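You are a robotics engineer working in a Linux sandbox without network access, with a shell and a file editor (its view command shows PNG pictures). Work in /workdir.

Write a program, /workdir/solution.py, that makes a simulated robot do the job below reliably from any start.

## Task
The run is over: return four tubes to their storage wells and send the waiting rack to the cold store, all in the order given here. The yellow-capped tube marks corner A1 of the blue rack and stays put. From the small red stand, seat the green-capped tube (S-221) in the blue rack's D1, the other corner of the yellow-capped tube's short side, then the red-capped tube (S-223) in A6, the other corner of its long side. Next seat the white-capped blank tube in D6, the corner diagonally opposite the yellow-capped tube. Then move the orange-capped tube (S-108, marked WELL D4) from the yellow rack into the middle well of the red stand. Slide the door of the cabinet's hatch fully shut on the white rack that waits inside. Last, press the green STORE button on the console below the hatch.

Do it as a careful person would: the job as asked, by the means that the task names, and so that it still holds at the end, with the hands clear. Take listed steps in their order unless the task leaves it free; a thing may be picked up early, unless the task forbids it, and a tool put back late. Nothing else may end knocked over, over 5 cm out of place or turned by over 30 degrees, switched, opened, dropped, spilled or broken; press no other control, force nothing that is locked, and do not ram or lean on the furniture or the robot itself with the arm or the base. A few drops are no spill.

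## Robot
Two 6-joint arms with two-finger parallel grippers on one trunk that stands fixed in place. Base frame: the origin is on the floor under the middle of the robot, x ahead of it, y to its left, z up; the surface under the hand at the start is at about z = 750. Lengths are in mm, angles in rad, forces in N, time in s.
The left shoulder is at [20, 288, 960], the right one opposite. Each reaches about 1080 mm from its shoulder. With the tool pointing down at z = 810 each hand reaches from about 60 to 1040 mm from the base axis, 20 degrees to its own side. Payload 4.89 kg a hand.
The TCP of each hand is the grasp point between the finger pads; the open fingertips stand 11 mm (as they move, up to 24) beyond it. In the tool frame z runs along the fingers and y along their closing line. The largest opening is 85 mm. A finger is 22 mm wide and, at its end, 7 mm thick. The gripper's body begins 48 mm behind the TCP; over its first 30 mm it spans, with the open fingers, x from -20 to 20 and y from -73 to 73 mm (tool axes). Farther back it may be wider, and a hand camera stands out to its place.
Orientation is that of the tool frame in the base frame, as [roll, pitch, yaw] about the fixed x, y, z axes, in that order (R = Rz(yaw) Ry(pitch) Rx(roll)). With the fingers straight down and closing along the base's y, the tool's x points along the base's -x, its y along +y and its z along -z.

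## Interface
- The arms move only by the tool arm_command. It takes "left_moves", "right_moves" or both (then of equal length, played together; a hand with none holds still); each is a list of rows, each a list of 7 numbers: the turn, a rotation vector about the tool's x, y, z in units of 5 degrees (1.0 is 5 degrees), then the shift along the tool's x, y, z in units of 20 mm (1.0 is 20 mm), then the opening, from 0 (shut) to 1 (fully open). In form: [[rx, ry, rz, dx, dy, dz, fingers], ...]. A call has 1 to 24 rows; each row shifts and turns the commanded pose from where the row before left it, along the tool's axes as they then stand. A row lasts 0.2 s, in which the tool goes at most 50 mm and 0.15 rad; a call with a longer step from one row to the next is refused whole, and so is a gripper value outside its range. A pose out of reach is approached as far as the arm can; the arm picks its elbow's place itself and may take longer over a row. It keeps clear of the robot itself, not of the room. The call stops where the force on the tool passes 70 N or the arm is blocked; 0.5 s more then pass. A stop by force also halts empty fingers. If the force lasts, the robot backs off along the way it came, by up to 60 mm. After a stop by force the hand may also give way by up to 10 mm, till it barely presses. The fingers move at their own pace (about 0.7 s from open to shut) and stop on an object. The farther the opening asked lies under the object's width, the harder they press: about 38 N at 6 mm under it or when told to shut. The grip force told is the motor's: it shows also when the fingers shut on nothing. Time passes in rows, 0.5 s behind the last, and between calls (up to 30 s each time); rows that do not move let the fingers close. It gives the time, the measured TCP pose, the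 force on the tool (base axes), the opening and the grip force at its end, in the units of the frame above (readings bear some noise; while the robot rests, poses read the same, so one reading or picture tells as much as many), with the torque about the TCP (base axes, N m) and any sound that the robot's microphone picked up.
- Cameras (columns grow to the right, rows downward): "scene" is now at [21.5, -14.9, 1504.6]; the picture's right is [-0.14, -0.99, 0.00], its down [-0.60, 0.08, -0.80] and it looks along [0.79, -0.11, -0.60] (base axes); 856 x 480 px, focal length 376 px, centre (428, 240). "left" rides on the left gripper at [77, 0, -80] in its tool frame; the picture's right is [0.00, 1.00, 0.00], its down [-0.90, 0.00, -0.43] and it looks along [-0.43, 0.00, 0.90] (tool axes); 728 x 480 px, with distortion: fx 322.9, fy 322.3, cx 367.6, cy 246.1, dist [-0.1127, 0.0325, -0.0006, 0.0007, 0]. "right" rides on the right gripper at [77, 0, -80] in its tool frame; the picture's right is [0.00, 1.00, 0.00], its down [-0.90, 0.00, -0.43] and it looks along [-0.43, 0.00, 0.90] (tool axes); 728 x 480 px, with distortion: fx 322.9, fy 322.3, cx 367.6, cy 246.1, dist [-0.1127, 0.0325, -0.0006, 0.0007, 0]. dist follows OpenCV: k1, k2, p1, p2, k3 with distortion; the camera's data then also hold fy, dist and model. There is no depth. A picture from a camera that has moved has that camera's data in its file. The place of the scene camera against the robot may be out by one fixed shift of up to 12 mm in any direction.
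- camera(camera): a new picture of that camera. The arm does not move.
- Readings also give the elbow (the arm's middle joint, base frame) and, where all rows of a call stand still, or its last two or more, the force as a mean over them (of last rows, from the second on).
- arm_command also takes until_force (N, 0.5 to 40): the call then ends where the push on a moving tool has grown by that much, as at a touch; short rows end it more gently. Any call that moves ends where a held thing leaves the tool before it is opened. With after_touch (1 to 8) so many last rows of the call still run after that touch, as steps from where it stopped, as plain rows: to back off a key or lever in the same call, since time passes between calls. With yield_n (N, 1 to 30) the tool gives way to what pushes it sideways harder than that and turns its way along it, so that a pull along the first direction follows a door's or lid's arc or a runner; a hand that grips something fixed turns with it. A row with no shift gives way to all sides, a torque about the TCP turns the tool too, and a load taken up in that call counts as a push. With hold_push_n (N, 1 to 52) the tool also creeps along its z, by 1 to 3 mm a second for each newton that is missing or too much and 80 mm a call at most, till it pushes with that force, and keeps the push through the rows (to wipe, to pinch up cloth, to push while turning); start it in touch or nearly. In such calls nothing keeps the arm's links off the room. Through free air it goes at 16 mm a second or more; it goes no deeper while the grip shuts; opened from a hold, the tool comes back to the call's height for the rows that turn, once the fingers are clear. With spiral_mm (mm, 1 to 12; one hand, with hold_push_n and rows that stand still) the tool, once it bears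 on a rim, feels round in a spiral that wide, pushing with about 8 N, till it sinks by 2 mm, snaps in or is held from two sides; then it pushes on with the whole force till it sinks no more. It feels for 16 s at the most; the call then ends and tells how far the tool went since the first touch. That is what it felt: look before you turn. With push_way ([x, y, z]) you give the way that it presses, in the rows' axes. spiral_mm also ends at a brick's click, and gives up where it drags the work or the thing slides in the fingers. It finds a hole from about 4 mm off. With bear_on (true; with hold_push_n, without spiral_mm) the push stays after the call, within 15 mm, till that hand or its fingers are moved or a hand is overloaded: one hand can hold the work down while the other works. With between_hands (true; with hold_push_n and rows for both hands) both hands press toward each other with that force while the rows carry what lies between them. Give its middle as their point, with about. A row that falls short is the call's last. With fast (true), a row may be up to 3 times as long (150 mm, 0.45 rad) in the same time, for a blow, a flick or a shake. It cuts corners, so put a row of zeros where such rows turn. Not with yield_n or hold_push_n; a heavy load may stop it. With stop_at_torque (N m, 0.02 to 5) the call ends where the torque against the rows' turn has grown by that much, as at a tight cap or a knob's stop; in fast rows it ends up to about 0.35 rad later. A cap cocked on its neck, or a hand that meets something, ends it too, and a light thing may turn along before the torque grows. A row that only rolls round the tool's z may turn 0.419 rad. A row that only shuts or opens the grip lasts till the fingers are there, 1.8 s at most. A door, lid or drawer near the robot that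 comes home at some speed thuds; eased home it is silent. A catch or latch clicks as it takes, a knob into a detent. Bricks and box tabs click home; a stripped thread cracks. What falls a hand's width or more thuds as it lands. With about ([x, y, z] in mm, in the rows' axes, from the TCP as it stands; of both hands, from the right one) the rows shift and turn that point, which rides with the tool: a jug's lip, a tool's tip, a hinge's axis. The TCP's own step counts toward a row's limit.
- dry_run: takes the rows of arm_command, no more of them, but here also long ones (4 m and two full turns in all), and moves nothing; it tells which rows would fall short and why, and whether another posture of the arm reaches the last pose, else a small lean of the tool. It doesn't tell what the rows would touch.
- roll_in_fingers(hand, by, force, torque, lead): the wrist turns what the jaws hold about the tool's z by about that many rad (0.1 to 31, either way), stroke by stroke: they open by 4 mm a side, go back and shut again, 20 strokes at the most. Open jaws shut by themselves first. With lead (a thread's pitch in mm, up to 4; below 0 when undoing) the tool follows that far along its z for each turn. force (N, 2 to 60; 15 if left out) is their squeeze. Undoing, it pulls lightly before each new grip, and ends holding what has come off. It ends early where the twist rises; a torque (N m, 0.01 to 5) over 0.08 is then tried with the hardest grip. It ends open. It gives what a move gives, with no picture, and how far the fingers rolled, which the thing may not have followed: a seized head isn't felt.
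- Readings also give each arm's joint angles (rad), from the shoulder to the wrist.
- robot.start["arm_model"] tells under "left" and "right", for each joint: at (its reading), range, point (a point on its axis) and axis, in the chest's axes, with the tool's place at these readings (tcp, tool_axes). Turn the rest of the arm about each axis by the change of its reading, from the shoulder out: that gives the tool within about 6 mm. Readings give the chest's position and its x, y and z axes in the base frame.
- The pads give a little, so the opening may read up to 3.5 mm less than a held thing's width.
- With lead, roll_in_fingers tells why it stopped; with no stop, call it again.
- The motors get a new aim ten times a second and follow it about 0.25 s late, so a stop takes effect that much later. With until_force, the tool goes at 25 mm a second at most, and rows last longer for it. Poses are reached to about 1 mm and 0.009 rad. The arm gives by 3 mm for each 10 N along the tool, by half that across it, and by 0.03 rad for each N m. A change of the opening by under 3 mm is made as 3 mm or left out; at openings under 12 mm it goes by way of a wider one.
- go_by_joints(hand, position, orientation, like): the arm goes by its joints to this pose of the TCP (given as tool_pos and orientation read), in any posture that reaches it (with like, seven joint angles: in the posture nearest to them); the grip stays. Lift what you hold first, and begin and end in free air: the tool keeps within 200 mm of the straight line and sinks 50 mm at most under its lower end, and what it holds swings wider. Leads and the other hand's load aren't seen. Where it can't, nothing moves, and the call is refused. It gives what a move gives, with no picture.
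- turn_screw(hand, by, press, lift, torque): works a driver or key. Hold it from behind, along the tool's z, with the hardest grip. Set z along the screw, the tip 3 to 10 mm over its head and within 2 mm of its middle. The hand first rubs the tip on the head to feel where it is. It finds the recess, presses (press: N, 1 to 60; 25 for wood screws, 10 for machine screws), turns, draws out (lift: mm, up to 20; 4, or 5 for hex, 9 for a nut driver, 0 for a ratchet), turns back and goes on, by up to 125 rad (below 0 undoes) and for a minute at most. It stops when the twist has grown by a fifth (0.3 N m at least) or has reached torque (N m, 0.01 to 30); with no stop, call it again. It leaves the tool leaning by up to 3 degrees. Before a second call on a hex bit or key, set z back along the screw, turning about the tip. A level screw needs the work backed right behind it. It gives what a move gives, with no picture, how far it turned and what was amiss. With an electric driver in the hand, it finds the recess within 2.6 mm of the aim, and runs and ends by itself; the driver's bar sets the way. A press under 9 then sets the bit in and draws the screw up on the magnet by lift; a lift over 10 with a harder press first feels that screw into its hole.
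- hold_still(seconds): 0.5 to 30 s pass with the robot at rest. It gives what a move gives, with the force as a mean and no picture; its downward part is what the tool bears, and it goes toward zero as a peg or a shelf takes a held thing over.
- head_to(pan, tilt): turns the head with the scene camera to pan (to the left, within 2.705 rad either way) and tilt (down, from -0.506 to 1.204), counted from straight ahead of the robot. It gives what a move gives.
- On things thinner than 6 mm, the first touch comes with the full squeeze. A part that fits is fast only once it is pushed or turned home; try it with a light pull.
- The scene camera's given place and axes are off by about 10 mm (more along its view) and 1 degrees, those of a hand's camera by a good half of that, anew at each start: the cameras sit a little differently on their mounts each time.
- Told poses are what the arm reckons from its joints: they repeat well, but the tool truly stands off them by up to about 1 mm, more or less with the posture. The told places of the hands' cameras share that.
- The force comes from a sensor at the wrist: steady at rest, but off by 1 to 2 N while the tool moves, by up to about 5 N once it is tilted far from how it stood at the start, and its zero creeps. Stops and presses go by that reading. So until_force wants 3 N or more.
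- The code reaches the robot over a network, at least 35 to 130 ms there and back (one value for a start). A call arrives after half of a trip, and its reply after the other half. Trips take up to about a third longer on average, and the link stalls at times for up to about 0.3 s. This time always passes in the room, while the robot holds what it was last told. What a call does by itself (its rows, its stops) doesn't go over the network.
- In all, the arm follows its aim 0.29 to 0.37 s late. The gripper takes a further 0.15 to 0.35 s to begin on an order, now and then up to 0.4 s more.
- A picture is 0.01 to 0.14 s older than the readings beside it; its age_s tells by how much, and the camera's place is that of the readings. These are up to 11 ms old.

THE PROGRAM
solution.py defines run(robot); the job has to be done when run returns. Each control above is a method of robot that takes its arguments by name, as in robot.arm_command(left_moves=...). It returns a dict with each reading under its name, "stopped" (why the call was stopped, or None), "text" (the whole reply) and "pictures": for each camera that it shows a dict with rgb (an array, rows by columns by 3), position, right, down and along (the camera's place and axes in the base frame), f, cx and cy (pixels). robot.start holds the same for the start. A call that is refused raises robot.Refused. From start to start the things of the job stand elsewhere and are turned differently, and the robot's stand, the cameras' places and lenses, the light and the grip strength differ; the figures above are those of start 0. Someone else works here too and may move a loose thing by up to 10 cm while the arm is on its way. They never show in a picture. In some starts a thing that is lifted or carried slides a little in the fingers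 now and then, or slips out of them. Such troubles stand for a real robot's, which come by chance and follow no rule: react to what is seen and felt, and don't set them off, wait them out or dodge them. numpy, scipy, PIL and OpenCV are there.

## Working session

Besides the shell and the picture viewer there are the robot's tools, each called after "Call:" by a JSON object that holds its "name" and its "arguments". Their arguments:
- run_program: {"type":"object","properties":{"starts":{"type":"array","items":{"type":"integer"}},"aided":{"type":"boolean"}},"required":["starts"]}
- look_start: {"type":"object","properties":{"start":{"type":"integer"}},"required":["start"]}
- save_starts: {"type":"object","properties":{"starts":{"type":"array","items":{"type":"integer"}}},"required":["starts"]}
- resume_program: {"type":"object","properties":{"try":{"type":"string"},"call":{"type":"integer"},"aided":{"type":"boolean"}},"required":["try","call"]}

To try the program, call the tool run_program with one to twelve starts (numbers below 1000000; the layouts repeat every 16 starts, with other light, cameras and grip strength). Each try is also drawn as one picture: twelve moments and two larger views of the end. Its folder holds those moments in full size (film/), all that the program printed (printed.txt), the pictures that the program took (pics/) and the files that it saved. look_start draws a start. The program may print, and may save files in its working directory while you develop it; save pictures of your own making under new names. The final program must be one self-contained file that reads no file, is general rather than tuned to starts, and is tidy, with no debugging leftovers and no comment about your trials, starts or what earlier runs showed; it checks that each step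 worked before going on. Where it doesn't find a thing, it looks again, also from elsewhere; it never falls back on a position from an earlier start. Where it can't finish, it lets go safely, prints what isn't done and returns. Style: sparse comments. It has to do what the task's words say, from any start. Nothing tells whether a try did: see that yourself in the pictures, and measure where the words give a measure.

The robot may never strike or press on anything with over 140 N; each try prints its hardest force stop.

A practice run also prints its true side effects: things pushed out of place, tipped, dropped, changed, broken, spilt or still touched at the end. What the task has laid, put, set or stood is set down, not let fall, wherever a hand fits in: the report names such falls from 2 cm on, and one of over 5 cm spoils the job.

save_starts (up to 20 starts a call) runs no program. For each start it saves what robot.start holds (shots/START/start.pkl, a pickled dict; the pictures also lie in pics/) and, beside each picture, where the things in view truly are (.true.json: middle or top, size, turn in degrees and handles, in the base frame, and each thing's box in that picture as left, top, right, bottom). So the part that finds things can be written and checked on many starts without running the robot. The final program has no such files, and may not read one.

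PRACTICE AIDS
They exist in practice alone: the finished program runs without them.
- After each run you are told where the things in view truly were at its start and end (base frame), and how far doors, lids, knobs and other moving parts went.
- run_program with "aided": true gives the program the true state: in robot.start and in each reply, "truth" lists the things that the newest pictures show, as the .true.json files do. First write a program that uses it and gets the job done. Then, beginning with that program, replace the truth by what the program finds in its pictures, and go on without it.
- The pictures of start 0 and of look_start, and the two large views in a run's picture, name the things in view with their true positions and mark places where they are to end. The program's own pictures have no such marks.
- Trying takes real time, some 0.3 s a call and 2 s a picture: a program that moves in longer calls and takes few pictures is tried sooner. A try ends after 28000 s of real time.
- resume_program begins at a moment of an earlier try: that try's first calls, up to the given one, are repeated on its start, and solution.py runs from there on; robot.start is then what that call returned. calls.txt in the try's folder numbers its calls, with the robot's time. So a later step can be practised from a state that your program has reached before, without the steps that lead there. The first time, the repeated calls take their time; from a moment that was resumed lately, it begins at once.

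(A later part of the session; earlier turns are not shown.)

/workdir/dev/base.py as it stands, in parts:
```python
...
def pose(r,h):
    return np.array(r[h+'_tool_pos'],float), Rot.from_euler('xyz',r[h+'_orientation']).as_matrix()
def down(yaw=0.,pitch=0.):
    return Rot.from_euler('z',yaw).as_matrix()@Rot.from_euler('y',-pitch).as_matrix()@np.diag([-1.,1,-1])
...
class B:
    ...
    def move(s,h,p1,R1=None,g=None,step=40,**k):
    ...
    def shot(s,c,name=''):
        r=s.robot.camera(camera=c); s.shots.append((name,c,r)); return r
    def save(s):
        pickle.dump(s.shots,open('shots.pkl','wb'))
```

View /workdir/v/a.png

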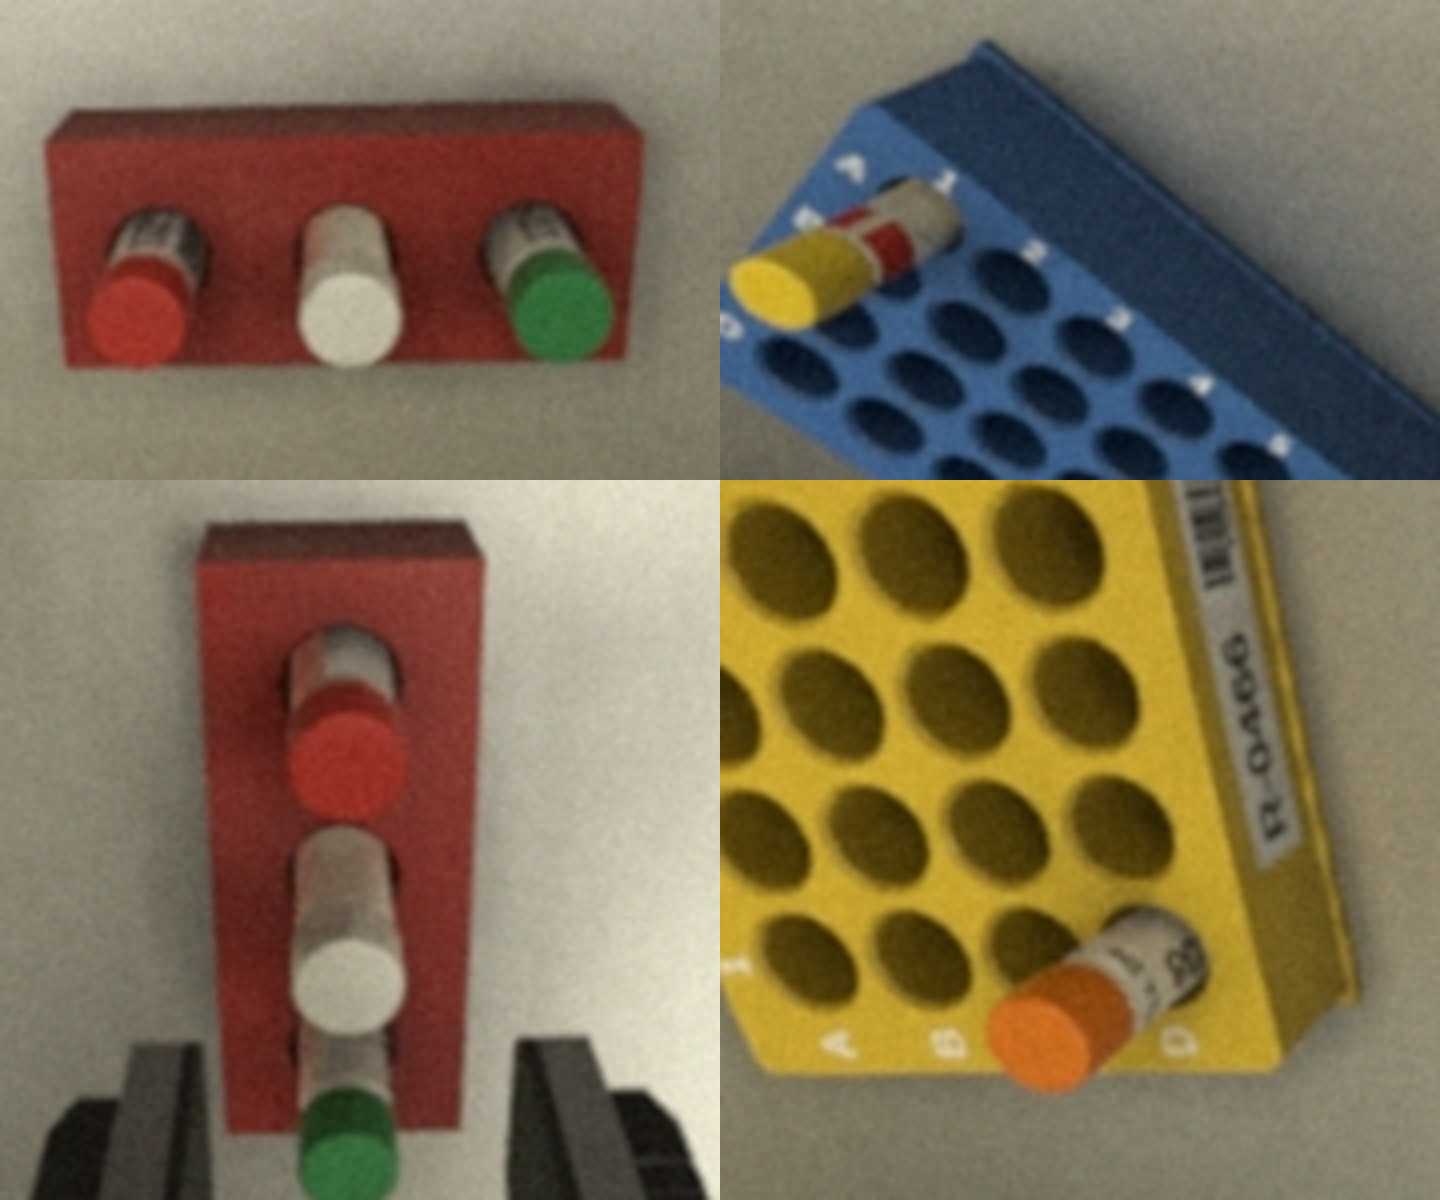

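```bash
cd /workdir; cat > dev/e2.py <<'E'
def things(r):
    t=r.get('truth',[])
    return t['things'] if isinstance(t,dict) else t
def run(robot):
    b=B(robot)
    T={t['name']:t for t in things(robot.start)}
    h='left'
    b.move('right',[300,-330,1350],down())
    R=down(np.pi/2)
    def fine(p,R):
        for i in range(3): b.move(h,p,R)
    def grip(g):
        b.g[h]=g; b.r=robot.arm_command(**{h+'_moves':[[0,0,0,0,0,0,g]]}); print('grip',b.r['time_s'],b.r[h+'_gripper_width'],b.r[h+'_finger_force'],b.r[h+'_force'],b.r[h+'_tool_pos'])
    b.move(h,[470,300,900],R,g=0.)
    b.move(h,[400,200,900],R); b.move(h,[400,200,790],R)
    b.move(h,[400,200,760],R,until_force=4); print(b.r['text'][:420])
    b.move(h,[400,200,800],R,g=14/85);b.move(h,[400,200,785],R)
    b.move(h,[400,200,760],R,until_force=4); print(b.r['text'][:200])
    b.move(h,[400,200,900],R,g=0.35)
    jobs=[((470,218),T['blue rack well d-one']['top']),((470,162),T['blue rack well a-six']['top']),((470,190),T['blue rack well d-six']['top']),((583,175),(470,190))]
    for s,d in jobs[:4]:
        b.move(h,[*s,880],R,g=0.35); b.shot(h,'look')
        fine([*s,835],R); b.shot(h,'hover')
        b.move(h,[*s,808],R,until_force=5)
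        grip(0.); b.shot(h,'gripped')
        b.move(h,[*s,865],R); b.shot(h,'lifted')
        b.move(h,[*d[:2],865],R); b.shot(h,'over')
        fine([*d[:2],838],R); r=b.shot(h,'aim'); print([(t['name'],t['centre'],t['tilt']) for t in things(r) if 'tube' in t['name'] and t.get('centre',[0,0,0])[2]>800])
        b.move(h,[*d[:2],803],R,until_force=4); b.shot(h,'seated')
        grip(0.35)
        b.move(h,[*d[:2],880],R); b.shot(h,'after')
    b.move(h,[700,200,1100],down())
    H=down(0,np.pi/2)
    b.move(h,[800,200,1260],H,g=1.); b.shot(h,'door')
    b.move(h,[800,40,1260],H,g=1.); b.shot(h,'door')
    b.move(h,[940,89,1240],H,g=0.6); b.shot(h,'door')
    b.move(h,[1012,89,1240],H,until_force=8); b.shot(h,'door')
    grip(0.);b.shot(h,'door')
    b.move(h,[1012,245,1240],H,until_force=20); print(b.r['text'][:700]); b.shot(h,'door')
    grip(0.4); p,_=pose(b.r,h)
    b.move(h,p-[100,0,0],H); b.shot(h,'door')
    b.move(h,[800,200,1260],H,g=0.); b.shot(h,'door')
    b.move(h,[750,300,1100],down())
    b.move(h,[818,335,900],down(),g=1.); b.shot(h,'console')
    b.move(h,[818,335,840],down(),g=0.); b.shot(h,'console')
    b.move(h,[818,335,818],down(),until_force=8); print(b.r['text'][:700])
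    b.move(h,[818,335,900],down(),g=1.); b.shot(h,'console')
    b.r=robot.hold_still(seconds=5); b.shot(h,'console')
    b.save()
E
cat dev/base.py dev/e2.py > solution.py
```

```text
(no output)
```

Call:
{"name": "run_program", "arguments": {"starts": [0], "aided": true}}

```text
start 0: the program ran to its end; ended at 129 s after 125 calls; force stops 0; side effects: none; picture: runs/004_start0/film.png
truly, at the start (base frame, mm): sample tube middle [470.0, 218.0, 775.0], turned -90.0 degrees; blue rack well d-one top [541.0, -85.0, 753.0], turned 38.0 degrees; sample tube middle [470.0, 162.0, 775.0], turned -90.0 degrees; blue rack well a-six top [579.0, 13.0, 753.0], turned 38.0 degrees; blank tube middle [470.0, 190.0, 775.0], turned -90.0 degrees; blue rack well d-six top [612.0, -30.0, 753.0], turned 38.0 degrees; sample tube middle [583.0, 175.0, 775.0], turned -90.0 degrees; small tube stand centre well top [470.0, 190.0, 753.0], turned -90.0 degrees; hatch sliding door middle [1067.0, -21.0, 1283.0], slid to 142.0 (shut 0.0, open 232.0); store button middle [818.0, 335.0, 799.0], slid to -0.0 (shut 0.0, open 3.0)
truly, at the end (base frame, mm): blue rack well d-one top [541.0, -85.0, 753.0], turned 38.0 degrees; sample tube middle [580.0, 13.0, 775.0], turned -90.0 degrees; blue rack well a-six top [579.0, 13.0, 753.0], turned 38.0 degrees; blank tube middle [613.0, -30.0, 775.0], turned -90.0 degrees; blue rack well d-six top [612.0, -30.0, 753.0], turned 38.0 degrees; sample tube middle [470.0, 190.0, 775.0], turned -90.0 degrees; small tube stand centre well top [470.0, 190.0, 753.0], turned -90.0 degrees; hatch sliding door middle [1067.0, 121.0, 1283.0], slid to -0.0 (shut 0.0, open 232.0); store button middle [818.0, 335.0,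 799.0], slid to -0.0 (shut 0.0, open 3.0); expired sample tube middle [508.0, -43.0, 775.0], turned 50.0 degrees; fetch button middle [818.0, 295.0, 799.0], slid to -0.0 (shut 0.0, open 3.0); emergency stop knob middle [855.0, 408.0, 819.0], slid to 0.0 (shut 0.0, open 6.0); vortexer cup middle [705.0, 325.0, 824.0], slid to -0.0 (shut 0.0, open 3.0); cell main switch middle [855.0, 238.0, 801.0], turned to 90.0 degrees (shut 0.0, open 90.0); vortexer mode dial middle [632.0, 342.0, 817.0], turned to 0.0 degrees (shut 0.0, open 90.0); tube rack middle [610.0, 130.0, 763.0], turned -90.0 degrees
truly, parts that move: hatch sliding door slides from 0 (shut) to 232 (open) mm: 142 at the start, -0 to 142 on the way, -0 at the end; store button slides from 0 (shut) to 3 (open) mm: -0 at the start, -0 to 2.4 on the way, -0 at the end; vortexer mode dial turns from 0 (shut) to 90 (open) degrees: 0 at the start, 0 to 0 on the way, 0 at the end; warmer temperature dial turns from 0 (shut) to 180 (open) degrees: 0 at the start, 0 to 0 on the way, 0 at the end; vortexer cup slides from 0 (shut) to 3 (open) mm: -0 at the start, -0 to -0 on the way, -0 at the end; fetch button slides from 0 (shut) to 3 (open) mm: -0 at the start, -0 to -0 on the way, -0 at the end; cell main switch turns from 0 (shut) to 90 (open) degrees: 90 at the start, 90 to 90 on the way, 90 at the end; scan button slides from 0 (shut) to 3 (open) mm: -0 at the start, -0 to -0 on the way, -0 at the end
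the force on the tool changed by as much as was asked; the commanded pose now lies on the row's line, as far along as the tool got
left t 108.7 err [  0.8 -13.9  -0.8] [ 0.011   0.0002 -0.    ] F [2.3, -2.7, 4.4] w 9.6 37.8 []
time_s: 108.7
left_tool_pos: [1012.8, 231.1, 1239.2]
left_orientation: [0.018, 1.571, 0.007]
left_force: [2.3, -2.7, 4.4]
left_ft_torque: [0.33, 0.73, -0.05]
left_gripper_width: 9.6
left_finger_force: 37.8
left_joint angles: [0.073, 0.92, 0.0, 0.852, 3.344, 1.632, 0.0]
left_elbow: [397.0, 387.9, 1217.1]
right_tool_pos: [299.6, -329.9, 1349.4]
right_orientation: [-3.141, 0.0, -3.142]
right_force: [-0.2, -0.2, 0.4]
right_ft_torque: [0.02, -0.03, -0.01]
right_gripper_width: 85.2
right_finger_force: 0.0
right_joint angles: [-0.192, -0.45, 0.0, 1.333, 0.883, 1.571, -0.192]
right_elbow: [-119.8, -378.0, 1342.9]
left joints allow a turn about the tool's z of: [2.967, -2.967]
chest position: [0.1, 0
grip 110.0 34.4 0.0 [1.0, 0.0, 3.7] [1011.8, 231.9, 1240.2]
left t 111.4 err [-0.6  0.   0.5] [ 0.002   0.0002 -0.    ] F [0.7, -0.6, 4.7] w 34.4 0.1 []
left t 112.7 err [ 1.  -0.9 -0.6] [-0.003  -0.0012  0.0013] F [1.5, -0.5, 4.9] w 0.0 27.9 []
left t 116.1 err [-1.1  0.4  0.2] [ 0.0016 -0.002  -0.0036] F [-0.1, -0.6, 0.3] w 0.0 28.4 []
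left t 118.0 err [-0.4  0.7 -0.5] [-0.0036  0.005   0.0016] F [-0.1, -0.7, 0.8] w 84.8 0.0 []
left t 119.7 err [ 0.2 -0.6  0.5] [0.0016 0.002  0.0016] F [0.5, -0.3, 1.4] w 0.0 28.5 []
STOP stopped in row 1 (left hand): the force on the tool changed by as much as was asked; the commanded pose now lies on the row's line, as far along as the tool got
left t 121.5 err [0.7 0.  5.3] [0.0016 0.002  0.0016] F [-0.4, -1.3, 2.6] w 0.0 27.6 []
time_s: 121.5
left_tool_pos: [818.7, 335.0, 823.3]
left_orientation: [-3.14, -0.002, 3.14]
left_force: [-0.4, -1.3, 2.6]
left_ft_torque: [0.12, 0.0, 0.0]
left_gripper_width: 0.0
left_finger_force: 27.6
left_joint angles: [-0.066, 0.81, 0.0, 1.26, 2.068, 1.569, -0.068]
left_elbow: [368.1, 432.9, 1253.0]
right_tool_pos: [299.5, -329.9, 1349.4]
right_orientation: [-3.141, 0.0, -3.142]
right_force: [0.3, 0.3, 0.3]
right_ft_torque: [-0.05, 0.05, -0.01]
right_gripper_width: 85.2
right_finger_force: 0.1
right_joint angles: [-0.192, -0.45, 0.0, 1.333, 0.883, 1.571, -0.192]
right_elbow: [-119.8, -378.0, 1342.9]
left joints allow a turn about the tool's z of: [2.967, -2.967]
chest position: [0.0, 0.0,
left t 123.2 err [-1.   0.1 -1. ] [ 0.0016 -0.003   0.0016] F [0.4, -0.4, 0.1] w 85.2 0.0 []
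```

```bash
cd /workdir; grep -E "^(left t|grip|STOP|\[)" runs/004_start0/printed.txt | cut -c1-170 | head -42; python3 - <<'E'
import pickle,cv2,numpy as np
S=pickle.load(open('/workdir/runs/004_start0/shots.pkl','rb'))
print([n for n,c,r in S])
ims=[r['pictures'][c]['rgb'][:,:,::-1] for n,c,r in S]
a=np.hstack([ims[i][130:480,190:550] for i in (1,2,4,5)])
b=np.hstack([ims[i][130:480,190:550] for i in (6,7,21,29)])
cv2.imwrite('v/a.png',np.vstack([a,b]))
cv2.imwrite('v/b.png',np.vstack([np.hstack([cv2.resize(ims[i],None,fx=.66,fy=.66,interpolation=cv2.INTER_AREA) for i in k]) for k in ((32,33,35),(37,38,39),(40,42,43))]))
E
```

```text
left t 5.6 err [-0.4 -0.1  0.3] [-0.0036  0.002   0.0032] F [-0.4, -0.3, 0.7] w 0.0 30.0 []
left t 7.1 err [ 0.6 -0.7 -0.6] [ 0.0016 -0.005  -0.0048] F [0.0, 0.0, 0.6] w 0.0 30.7 []
left t 8.3 err [0.1 0.3 0. ] [-0.0006  0.007   0.0032] F [0.1, 0.0, 0.8] w 0.0 30.2 []
STOP stopped in row 1 (left hand): the force on the tool changed by as much as was asked; the commanded pose now lies on the row's line, as far along as the tool got
left t 10.0 err [ 0.5  0.2 13.8] [ 0.0036 -0.002   0.0032] F [-0.4, 0.0, 0.6] w 0.0 31.1 []
left t 11.4 err [-0.1 -0.8 -0.3] [ 0.0006  0.007  -0.0048] F [0.4, -0.1, 0.2] w 14.0 0.0 []
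left t 12.2 err [-0.2  0.2  0.1] [ 0.0006 -0.002   0.0032] F [-0.8, 0.0, 0.7] w 14.0 0.1 []
STOP stopped in row 1 (left hand): the force on the tool changed by as much as was asked; the commanded pose now lies on the row's line, as far along as the tool got
left t 13.7 err [ 0.   0.3 14.2] [-0.0016 -0.002   0.0032] F [0.1, -0.5, 1.3] w 14.0 0.7 []
left t 15.1 err [-0.1  0.6 -0.3] [-0.0016 -0.002  -0.0058] F [-0.2, -0.3, 0.0] w 30.0 0.0 []
left t 16.2 err [ 0.8 -0.8  0.2] [-0.0036 -0.      0.0042] F [-1.0, -0.3, 0.1] w 30.0 0.0 []
left t 17.3 err [-0.1  0.3  0. ] [0.0006 0.     0.0042] F [-0.1, -0.5, 1.2] w 30.0 0.0 []
left t 18.1 err [-0.2  0.2  0.1] [ 0.0016 -0.     -0.0048] F [-0.9, -0.3, 1.1] w 30.0 0.0 []
left t 18.9 err [-0.3 -0.6  0.1] [ 0.0016 -0.     -0.0048] F [-0.1, 0.0, 0.9] w 30.0 0.1 []
left t 20.7 err [ 0.5  0.1 -0.1] [-0.0004 -0.      0.0032] F [-0.1, -0.3, 1.3] w 30.0 0.0 []
grip 22.2 13.6 37.4 [-0.3, 0.0, 1.4] [470.5, 218.1, 807.9]
left t 23.3 err [0.3 0.2 0.2] [-0.0004 -0.      0.0032] F [-0.1, -0.1, 0.0] w 13.6 37.9 []
left t 25.6 err [-0.3 -0.7  0.3] [0.0016 0.     0.0032] F [-0.1, -0.2, 0.0] w 13.6 37.8 []
left t 26.5 err [0.1 0.1 0.4] [ 0.0016 -0.     -0.0048] F [-0.6, -0.4, 0.9] w 13.6 37.8 []
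left t 27.3 err [0.4 0.3 0. ] [-0.0066 -0.002   0.0032] F [-0.2, 0.0, 0.7] w 13.6 38.0 []
left t 28.1 err [0.3 0.3 0.2] [ 0.0016 -0.     -0.0048] F [-0.1, -0.4, 0.7] w 13.6 37.7 []
[('sample tube', [541.0, -85.0, 805.0], 0), ('tube cap', [541.0, -85.0, 827.0], 0)]
STOP stopped in row 1 (left hand): the force on the tool changed by as much as was asked; the commanded pose now lies on the row's line, as far along as the tool got
left t 30.4 err [-0.4 -0.2  4.9] [0.0016 0.     0.0032] F [-0.6, -0.3, 2.1] w 13.6 37.7 []
grip 31.9 29.6 0.0 [-0.3, -0.4, 0.4] [540.5, -85.2, 807.9]
left t 32.9 err [ 0.2  0.1 -0.3] [ 0.0006  0.002  -0.0018] F [-0.3, -0.4, 0.6] w 29.6 0.1 []
left t 35.0 err [-0.5 -0.3 -0.5] [-0.0016  0.007  -0.0058] F [-0.1, -1.1, 0.2] w 29.6 0.2 []
left t 36.1 err [0.1 0.4 0.7] [-0.0016 -0.005   0.0032] F [-0.3, -0.3, 1.1] w 29.6 0.0 []
left t 37.0 err [0.3 0.5 0.3] [-0.0016 -0.005   0.0032] F [-0.5, -0.1, 0.5] w 29.6 0.1 []
left t 37.8 err [ 0.5 -0.3 -0.7] [0.0066 0.005  0.0032] F [0.3, -0.2, 0.6] w 29.6 0.0 []
left t 39.6 err [-0.7 -0.1  0.2] [-0.0036  0.003  -0.0048] F [-0.1, -0.5, 0.8] w 29.6 0.0 []
grip 41.0 13.6 37.9 [-0.3, -0.7, 0.6] [469.3, 161.8, 808.2]
left t 42.1 err [ 0.1  0.8 -0.5] [-0.0016  0.003   0.0032] F [0.2, -0.7, 0.5] w 13.6 38.0 []
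left t 43.8 err [ 0.1 -0.2  0.9] [ 0.0036 -0.002  -0.0058] F [-0.8, -0.9, 0.0] w 13.6 37.7 []
left t 44.7 err [0.  0.  0.1] [-0.0004  0.005   0.0012] F [-0.3, -0.8, 0.7] w 13.6 37.5 []
left t 45.6 err [ 0.2  0.1 -0.1] [-0.0006 -0.001   0.0022] F [-0.6, -0.9, 0.9] w 13.6 38.0 []
left t 46.4 err [ 0.2  0.  -0.1] [-0.0006 -0.001   0.0022] F [0.1, -0.7, 1.0] w 13.6 37.9 []
[('sample tube', [580.0, 13.0, 805.0], 1), ('tube cap', [579.0, 13.0, 827.0], 1)]
STOP stopped in row 1 (left hand): the force on the tool changed by as much as was asked; the commanded pose now lies on the row's line, as far along as the tool got
left t 48.6 err [0.3 0.1 5. ] [-0.0006 -0.001   0.0022] F [-0.1, -0.8, 1.9] w 13.6 37.9 []
grip 49.9 29.6 0.1 [-0.5, -0.8, 0.7] [579.2, 13.1, 807.9]
left t 51.0 err [-0.1  0.1  0. ] [ 0.0036 -0.     -0.0068] F [-0.3, -0.7, 0.0] w 29.6 0.0 []
['look', 'hover', 'gripped', 'lifted', 'over', 'aim', 'seated', 'after', 'look', 'hover', 'gripped', 'lifted', 'over', 'aim', 'seated', 'after', 'look', 'hover', 'gripped', 'lifted', 'over', 'aim', 'seated', 'after', 'look', 'hover', 'gripped', 'lifted', 'over', 'aim', 'seated', 'after', 'door', 'door', 'door', 'door', 'door', 'door', 'door', 'door', 'console', 'console', 'console', 'console']
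```

View /workdir/v/a.png

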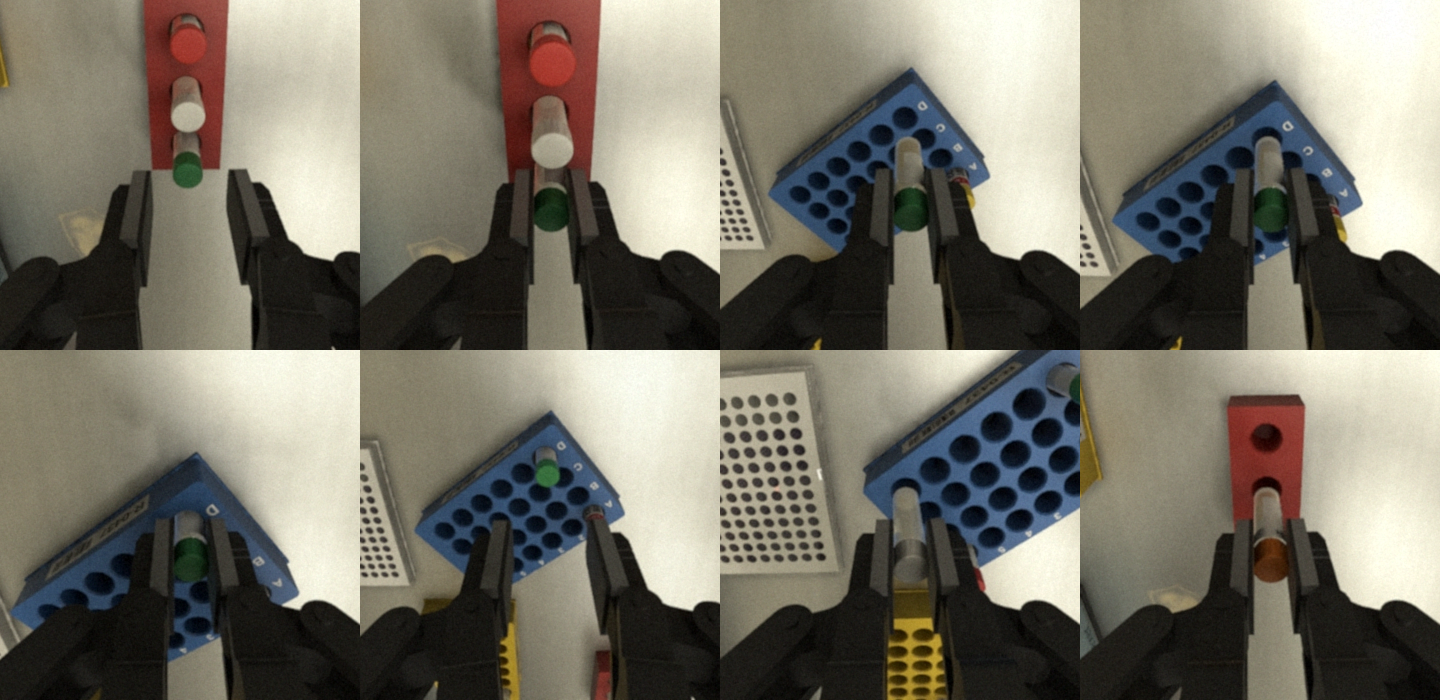

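View /workdir/v/b.png

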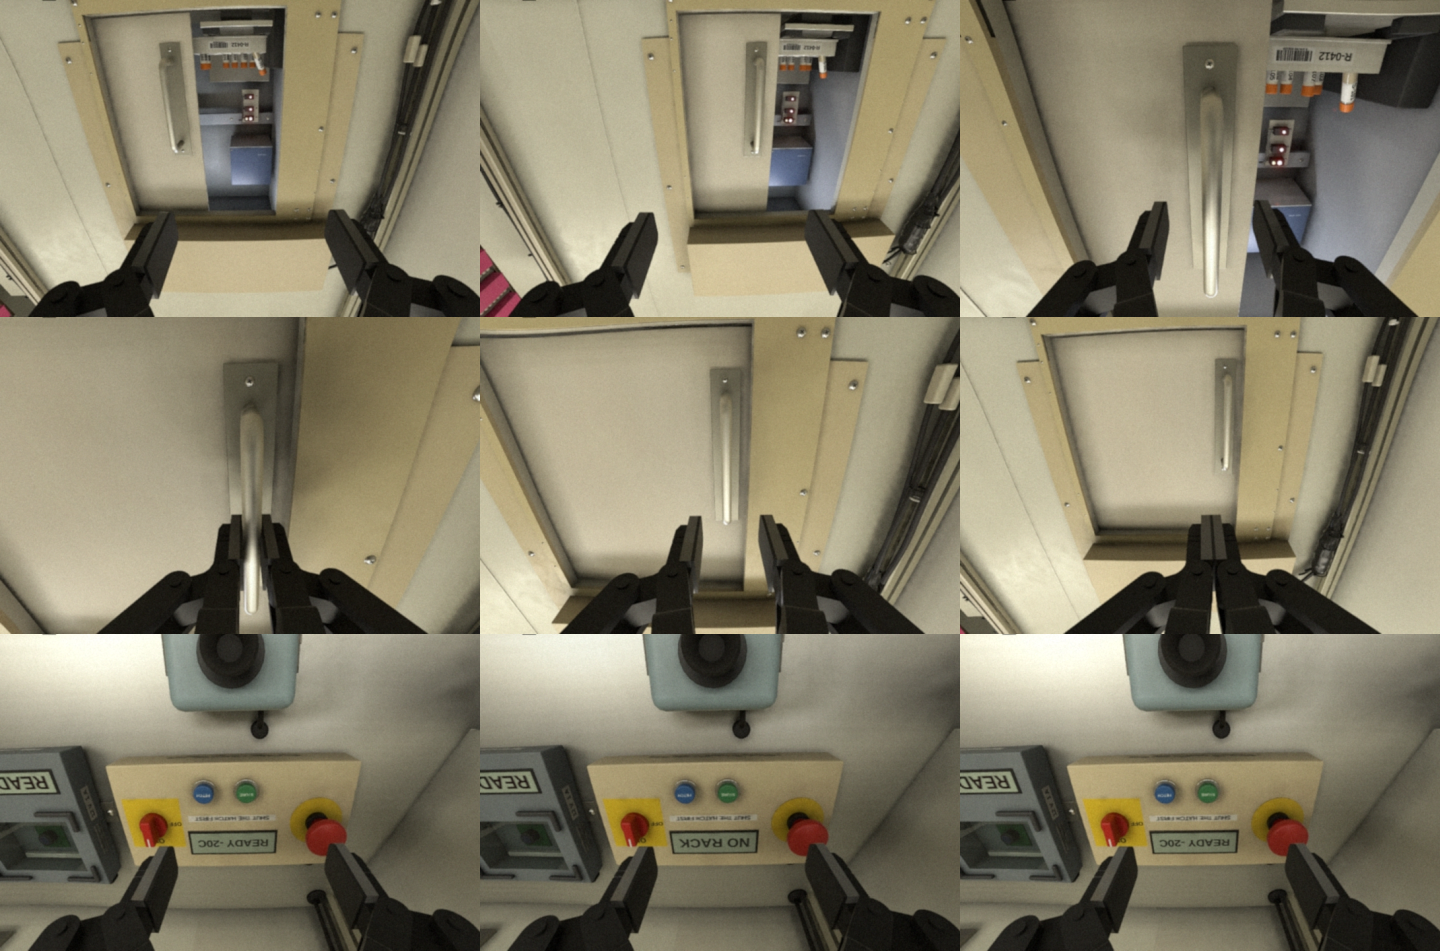

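```bash
cd /workdir; tail -14 runs/004_start0/calls.txt; grep -i -E "sound|click|thud" runs/004_start0/printed.txt | head; cat > dev/e3.py <<'E'
def things(r):
    t=r.get('truth',[])
    return t['things'] if isinstance(t,dict) else t
def run(robot):
    b=B(robot); h='left'; b.g[h]=0.
    def snd(): print({k:v for k,v in b.r.items() if 'sound' in k or 'hear' in k}, [l for l in b.r['text'].split('\n') if not l.startswith(('left','right','chest','head','time'))])
    b.move(h,[818,335,828],down(),g=0.)
    for z in (826,825,824,823,822,821):
        b.move(h,[818,335,z],down()); snd(); b.shot(h,'p')
    b.r=robot.arm_command(left_moves=[[0,0,0,0,0,-2,0],[0,0,0,0,0,-2,0]]); snd(); b.shot(h,'p')
    for i in range(5):
        b.r=robot.hold_still(seconds=1); snd(); b.shot(h,'p')
    H=down(0,np.pi/2)
    b.move(h,[750,300,1100],down())
    b.move(h,[800,231,1240],H,g=0.4)
    b.move(h,[1012,231,1240],H,until_force=8); b.move(h,[1012,231,1240],H,g=0.); b.move(h,[1012,231,1240],H,g=0.)
    b.move(h,[1012,100,1240],H,until_force=20); b.move(h,pose(b.r,h)[0],H,g=0.4);b.move(h,pose(b.r,h)[0],H,g=0.4)
    b.move(h,[900,100,1240],H); r=b.shot(h,'door'); print(things(r))
    b.save()
E
cat dev/base.py dev/e3.py > solution.py
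```

```text
112 111.4 s arm_command
113 111.4 s camera
114 112.7 s arm_command
115 112.7 s camera
116 116.1 s arm_command
117 118.0 s arm_command
118 118.0 s camera
119 119.7 s arm_command
120 119.7 s camera
121 121.5 s arm_command
122 123.2 s arm_command
123 123.2 s camera
124 128.8 s hold_still
125 128.8 s camera
```

Call:
{"name": "resume_program", "arguments": {"try": "004_start0", "call": 119, "aided": true}}

```text
start 0: the program ran to its end; ended at 162 s after 35 calls; force stops 0; side effects: none; picture: runs/005_start0/film.png
truly, at the start (base frame, mm): sample tube middle [470.0, 218.0, 775.0], turned -90.0 degrees; blue rack well d-one top [541.0, -85.0, 753.0], turned 38.0 degrees; sample tube middle [470.0, 162.0, 775.0], turned -90.0 degrees; blue rack well a-six top [579.0, 13.0, 753.0], turned 38.0 degrees; blank tube middle [470.0, 190.0, 775.0], turned -90.0 degrees; blue rack well d-six top [612.0, -30.0, 753.0], turned 38.0 degrees; sample tube middle [583.0, 175.0, 775.0], turned -90.0 degrees; small tube stand centre well top [470.0, 190.0, 753.0], turned -90.0 degrees; hatch sliding door middle [1067.0, -21.0, 1283.0], slid to 142.0 (shut 0.0, open 232.0); store button middle [818.0, 335.0, 799.0], slid to -0.0 (shut 0.0, open 3.0)
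truly, at the end (base frame, mm): blue rack well d-one top [541.0, -85.0, 753.0], turned 38.0 degrees; sample tube middle [580.0, 13.0, 775.0], turned -90.0 degrees; blue rack well a-six top [579.0, 13.0, 753.0], turned 38.0 degrees; blank tube middle [613.0, -30.0, 775.0], turned -90.0 degrees; blue rack well d-six top [612.0, -30.0, 753.0], turned 38.0 degrees; sample tube middle [470.0, 190.0, 775.0], turned -90.0 degrees; small tube stand centre well top [470.0, 190.0, 753.0], turned -90.0 degrees; hatch sliding door middle [1067.0, -7.0, 1283.0], slid to 128.0 (shut 0.0, open 232.0); store button middle [818.0, 335.0, 799.0], slid to -0.0 (shut 0.0, open 3.0); expired sample tube middle [508.0, -43.0, 775.0], turned 50.0 degrees; sample tube middle [1138.0, 225.0, 1176.0], turned -105.0 degrees; tube rack middle [1156.0, 173.0, 1150.0], turned -92.0 degrees; tube cap middle [1147.0, 234.0, 1195.0], turned -105.0 degrees; tube cap middle [1167.0, 199.0, 1184.0], turned -107.0 degrees; tube cap middle [1183.0, 163.0, 1184.0], turned -74.0 degrees; sample tube middle [1167.0, 199.0, 1162.0], turned -107.0 degrees
truly, parts that move: hatch sliding door slides from 0 (shut) to 232 (open) mm: 142 at the start, -0 to 142 on the way, 128 at the end; store button slides from 0 (shut) to 3 (open) mm: -0 at the start, -0 to 3 on the way, -0 at the end; vortexer mode dial turns from 0 (shut) to 90 (open) degrees: 0 at the start, 0 to 0 on the way, 0 at the end; warmer temperature dial turns from 0 (shut) to 180 (open) degrees: 0 at the start, 0 to 0 on the way, 0 at the end; vortexer cup slides from 0 (shut) to 3 (open) mm: -0 at the start, -0 to -0 on the way, -0 at the end; fetch button slides from 0 (shut) to 3 (open) mm: -0 at the start, -0 to -0 on the way, -0 at the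 end; cell main switch turns from 0 (shut) to 90 (open) degrees: 90 at the start, 90 to 90 on the way, 90 at the end; scan button slides from 0 (shut) to 3 (open) mm: -0 at the start, -0 to -0 on the way, -0 at the end
, 2.2, 1.8] w 9.6 38.1 []
left t 159.4 err [-1.2 -2.4  2.8] [ 0.003  -0.0014 -0.0011] F [0.7, -0.3, 4.1] w 34.4 0.1 []
left t 160.3 err [0. 0. 0.] [ 0.004  -0.0014 -0.0012] F [0.6, -0.6, 4.2] w 34.4 0.0 []
left t 161.5 err [-0.1  0.7 -0.7] [ 0.003  -0.0036 -0.0013] F [1.2, -0.2, 4.4] w 34.4 0.0 []
[{'name': 'sample tube', 'centre': [540.0, -85.0, 775.0], 'size': [12.0, 12.0, 44.0], 'yaw': -90.0, 'tilt': 0, 'foot_top_z': [753.0, 797.0]}, {'name': 'blue rack well d-one', 'top': [541.0, -85.0, 753.0], 'size': [15.0, 15.0], 'yaw': 38.0}, {'name': 'sample tube', 'centre': [580.0, 13.0, 775.0], 'size': [12.0, 12.0, 44.0], 'yaw': -90.0, 'tilt': 0, 'foot_top_z': [753.0, 797.0]}, {'name': 'blue rack well a-six', 'top': [579.0, 13.0, 753.0], 'size': [15.0, 15.0], 'yaw': 38.0}, {'name': 'blank tube', 'centre': [613.0, -30.0, 775.0], 'size': [12.0, 12.0, 44.0], 'yaw': -90.0, 'tilt': 0, 'foot_top_z': [753.0, 797.0]}, {'name': 'blue rack well d-six', 'top': [612.0, -30.0, 753.0], 'size': [15.0, 15.0], 'yaw': 38.0}, {'name': 'sample tube', 'centre': [470.0, 190.0, 775.0], 'size': [12.0, 12.0, 44.0], 'yaw': -90.0, 'tilt': 0, 'foot_top_z': [753.0, 797.0]}, {'name': 'small tube stand centre well', 'top': [470.0, 190.0, 753.0], 'size': [15.0, 15.0], 'yaw': -90.0}, {'name': 'hatch sliding door', 'centre': [1067.0, -7.0, 1283.0], 'handles': [[1021.0, 103.0, 1240.0]], 'moves': 'slides', 'axis': [0.0, -1.0, 0.0], 'now': 128.0, 'shut_open': [0.0, 232.0]}, {'name': 'store button', 'centre': [818.0, 335.0, 799.0], 'handles': [[818.0, 335.0, 802.0]], 'moves': 'slides', 'axis': [0.0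, 0.0, -1.0], 'now': -0.0, 'shut_open': [0.0, 3.0]}, {'name': 'sample tube', 'centre': [1138.0, 225.0, 1176.0], 'size': [12.0, 12.0, 44.0], 'yaw': -105.0, 'tilt': 34, 'foot_top_z': [1154.0, 1199.0]}, {'name': 'tube rack', 'centre': [1156.0, 173.0, 1150.0], 'size': [128.0, 86.0, 26.0], 'yaw': -92.0, 'tilt': 0, 'foot_top_z': [1137.0, 1163.0]}, {'name': 'tube cap', 'centre': [1147.0, 234.0, 1195.0], 'size': [14.0, 14.0, 10.0], 'yaw': -105.0, 'tilt': 34, 'foot_top_z': [1185.0, 1205.0]}, {'name': 'tube cap', 'centre': [1167.0, 199.0, 1184.0], 'size': [14.0, 14.0, 10.0], 'yaw': -107.0, 'tilt': 0, 'foot_top_z': [1179.0, 1189.0]}, {'name': 'tube cap', 'centre': [1183.0, 163.0, 1184.0], 'size': [14.0, 14.0, 10.0], 'yaw': -74.0, 'tilt': 0, 'foot_top_z': [1179.0, 1189.0]}, {'name': 'sample tube', 'centre': [1167.0, 199.0, 1162.0], 'size': [12.0, 12.0, 44.0], 'yaw': -107.0, 'tilt': 0, 'foot_top_z': [1140.0, 1184.0]}]
```

```bash
cd /workdir; cut -c1-170 runs/005_start0/printed.txt | head -24; python3 - <<'E'
import pickle,cv2,numpy as np
S=pickle.load(open('/workdir/runs/005_start0/shots.pkl','rb'))
ims=[r['pictures'][c]['rgb'][:,:,::-1] for n,c,r in S]
t=[cv2.rotate(i[220:480,250:490],cv2.ROTATE_180) for i in ims[:12]]
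cv2.imwrite('v/a.png',np.vstack([np.hstack(t[:6]),np.hstack(t[6:])]))
E
```

```text
left t 120.5 err [ 0.5  0.2 -0.1] [0.0016 0.002  0.0016] F [-0.3, -0.9, 1.0] w 0.0 28.3 []
left t 121.3 err [-0.5  0.4  0.5] [0.0016 0.002  0.0016] F [0.3, -1.0, 1.2] w 0.0 28.6 []
{} []
left t 122.3 err [ 0.3 -0.8  0.5] [ 0.0036 -0.007  -0.0066] F [-0.5, -0.4, 2.1] w 0.0 27.7 []
{} []
left t 123.2 err [-0.4  0.2  0.3] [-0.0066 -0.      0.0036] F [1.2, -1.2, 2.2] w 0.0 27.7 []
{'heard': 'click, click'} ['heard: click, click']
left t 124.1 err [0.3 0.2 0. ] [0.0016 0.002  0.0016] F [-1.3, -0.8, 4.3] w 0.0 27.8 []
{} []
left t 125.0 err [0.2 0.2 0.9] [0.0016 0.     0.0016] F [-0.8, -1.2, 5.6] w 0.0 27.9 []
{} []
left t 125.9 err [0.2 0.  1.8] [-0.0066 -0.002  -0.0046] F [-1.9, -0.7, 9.7] w 0.0 28.1 []
{} []
{} []
{} []
{} []
{} []
{} []
{} []
left t 136.9 err [-0.6  1.  -0.3] [ 0.0016 -0.004   0.0026] F [-0.7, -0.3, -0.6] w 0.0 28.7 []
left t 140.3 err [ 0.6 -0.2  0.5] [ 0.001   0.0027 -0.0008] F [0.5, -0.6, 3.8] w 34.0 0.1 []
left t 149.4 err [-0.9 -0.1  0.3] [ 0.003  -0.0029 -0.0025] F [0.5, -1.2, 4.2] w 34.0 0.1 []
left t 150.8 err [ 0.6 -0.1 -1. ] [ 0.002  -0.0015 -0.001 ] F [1.4, -3.6, 4.8] w 9.6 37.7 []
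left t 151.7 err [ 0.6 -0.1 -1. ] [-0.005   0.0002 -0.    ] F [2.4, -1.8, 2.5] w 9.6 37.8 []
```

View /workdir/v/a.png

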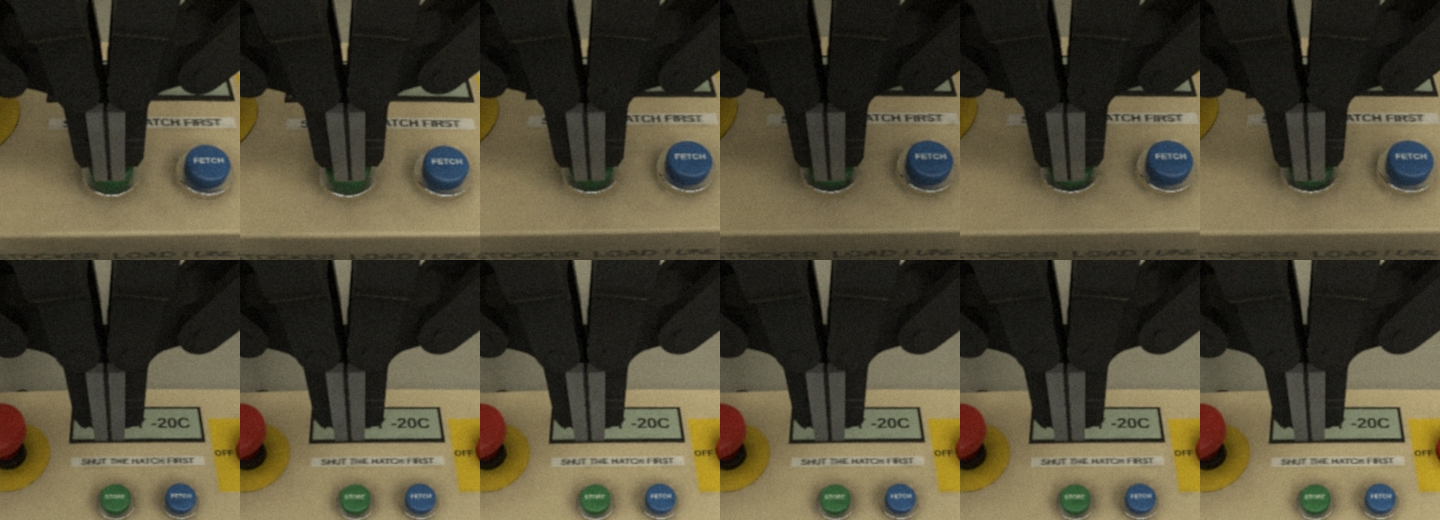

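```bash
cd /workdir; cat > dev/e3.py <<'E'
def run(robot):
    b=B(robot); h='left'; b.g[h]=0.
    def snd(): print(b.r['time_s'],b.r.get('heard'))
    b.move('right',[600,-100,1100],down(np.pi/4,0.2))
    b.move('right',[760,140,960],down(1.2,0.6)); b.shot('right')
    b.move(h,[818,335,830],down(),g=0.); b.shot('right')
    b.r=robot.arm_command(left_moves=[[0,0,0,0,0,0.5,0],[0,0,0,0,0,-1,0]],until_force=10,after_touch=1); snd(); print(b.r['stopped'],b.r['left_tool_pos']); b.shot('right')
    for i in range(10):
        b.r=robot.hold_still(seconds=0.5); snd(); b.shot('right')
    b.save()
E
cat dev/base.py dev/e3.py > solution.py
```

```text
(no output)
```

Call:
{"name": "resume_program", "arguments": {"try": "004_start0", "call": 119}}

```text
start 0: the program ran to its end; ended at 139 s after 27 calls; force stops 0; side effects: none; picture: runs/006_start0/film.png
truly, at the start (base frame, mm): sample tube middle [470.0, 218.0, 775.0], turned -90.0 degrees; blue rack well d-one top [541.0, -85.0, 753.0], turned 38.0 degrees; sample tube middle [470.0, 162.0, 775.0], turned -90.0 degrees; blue rack well a-six top [579.0, 13.0, 753.0], turned 38.0 degrees; blank tube middle [470.0, 190.0, 775.0], turned -90.0 degrees; blue rack well d-six top [612.0, -30.0, 753.0], turned 38.0 degrees; sample tube middle [583.0, 175.0, 775.0], turned -90.0 degrees; small tube stand centre well top [470.0, 190.0, 753.0], turned -90.0 degrees; hatch sliding door middle [1067.0, -21.0, 1283.0], slid to 142.0 (shut 0.0, open 232.0); store button middle [818.0, 335.0, 799.0], slid to -0.0 (shut 0.0, open 3.0)
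truly, at the end (base frame, mm): blue rack well d-one top [541.0, -85.0, 753.0], turned 38.0 degrees; sample tube middle [580.0, 13.0, 775.0], turned -90.0 degrees; blue rack well a-six top [579.0, 13.0, 753.0], turned 38.0 degrees; blue rack well d-six top [612.0, -30.0, 753.0], turned 38.0 degrees; sample tube middle [470.0, 190.0, 775.0], turned -90.0 degrees; small tube stand centre well top [470.0, 190.0, 753.0], turned -90.0 degrees; hatch sliding door middle [1067.0, 121.0, 1283.0], slid to -0.0 (shut 0.0, open 232.0); store button middle [818.0, 335.0, 799.0], slid to -0.0 (shut 0.0, open 3.0); fetch button middle [818.0, 295.0, 799.0], slid to -0.0 (shut 0.0, open 3.0); emergency stop knob middle [855.0, 408.0, 819.0], slid to 0.0 (shut 0.0, open 6.0); cell main switch middle [855.0, 238.0, 801.0], turned to 90.0 degrees (shut 0.0, open 90.0); vortexer cup middle [705.0, 325.0, 824.0], slid to -0.0 (shut 0.0, open 3.0); vortexer mode dial middle [632.0, 342.0, 817.0], turned to 0.0 degrees (shut 0.0, open 90.0); scan button middle [805.0, 18.0, 797.0], slid to -0.0 (shut 0.0, open 3.0); tube rack middle [610.0, 130.0, 763.0], turned -90.0 degrees; microplate cover middle [698.0, -25.0, 762.0], turned -88.0 degrees
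truly, parts that move: hatch sliding door slides from 0 (shut) to 232 (open) mm: 142 at the start, -0 to 142 on the way, -0 at the end; store button slides from 0 (shut) to 3 (open) mm: -0 at the start, -0 to -0 on the way, -0 at the end; fetch button slides from 0 (shut) to 3 (open) mm: -0 at the start, -0 to -0 on the way, -0 at the end; emergency stop knob slides from 0 (shut) to 6 (open) mm: 0 at the start, 0 to 0 on the way, 0 at the end; cell main switch turns from 0 (shut) to 90 (open) degrees: 90 at the start, 90 to 90 on the way, 90 at the end; vortexer cup slides from 0 (shut) to 3 (open) mm: -0 at the start, -0 to -0 on the way, -0 at the end; vortexer mode dial turns from 0 (shut) to 90 (open) degrees: 0 at the start, 0 to 0 on the way, 0 at the end; scan button slides from 0 (shut) to 3 (open) mm: -0 at the start, -0 to -0 on the way, -0 at the end
right t 122.7 err [-0.9  1.2  0.3] [-0.002   0.007  -0.0021] F [-0.2, 0.2, 1.0] w 85.2 0.1 []
right t 125.2 err [1.8 0.1 1.8] [ 0.0044 -0.004   0.0012] F [0.9, 1.4, 1.1] w 85.2 0.0 []
left t 126.2 err [ 0.3 -0.8  0. ] [0.0016 0.002  0.0016] F [-0.3, -0.5, 1.2] w 0.0 28.6 []
128.2 click
None [817.7, 334.5, 840.0]
129.3 None
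130.4 None
131.5 None
132.6 None
133.8 None
134.9 None
136.0 None
137.1 None
138.2 None
139.3 None
```

```bash
cd /workdir; python3 - <<'E'
import pickle,cv2,numpy as np
S=pickle.load(open('/workdir/runs/006_start0/shots.pkl','rb'))
ims=[r['pictures'][c]['rgb'][:,:,::-1] for n,c,r in S]
t=[cv2.rotate(i[120:330,280:520],cv2.ROTATE_90_COUNTERCLOCKWISE) for i in ims[1:13]]
cv2.imwrite('v/a.png',np.vstack([np.hstack(t[:6]),np.hstack(t[6:])]))
E
```

```text
(no output)
```

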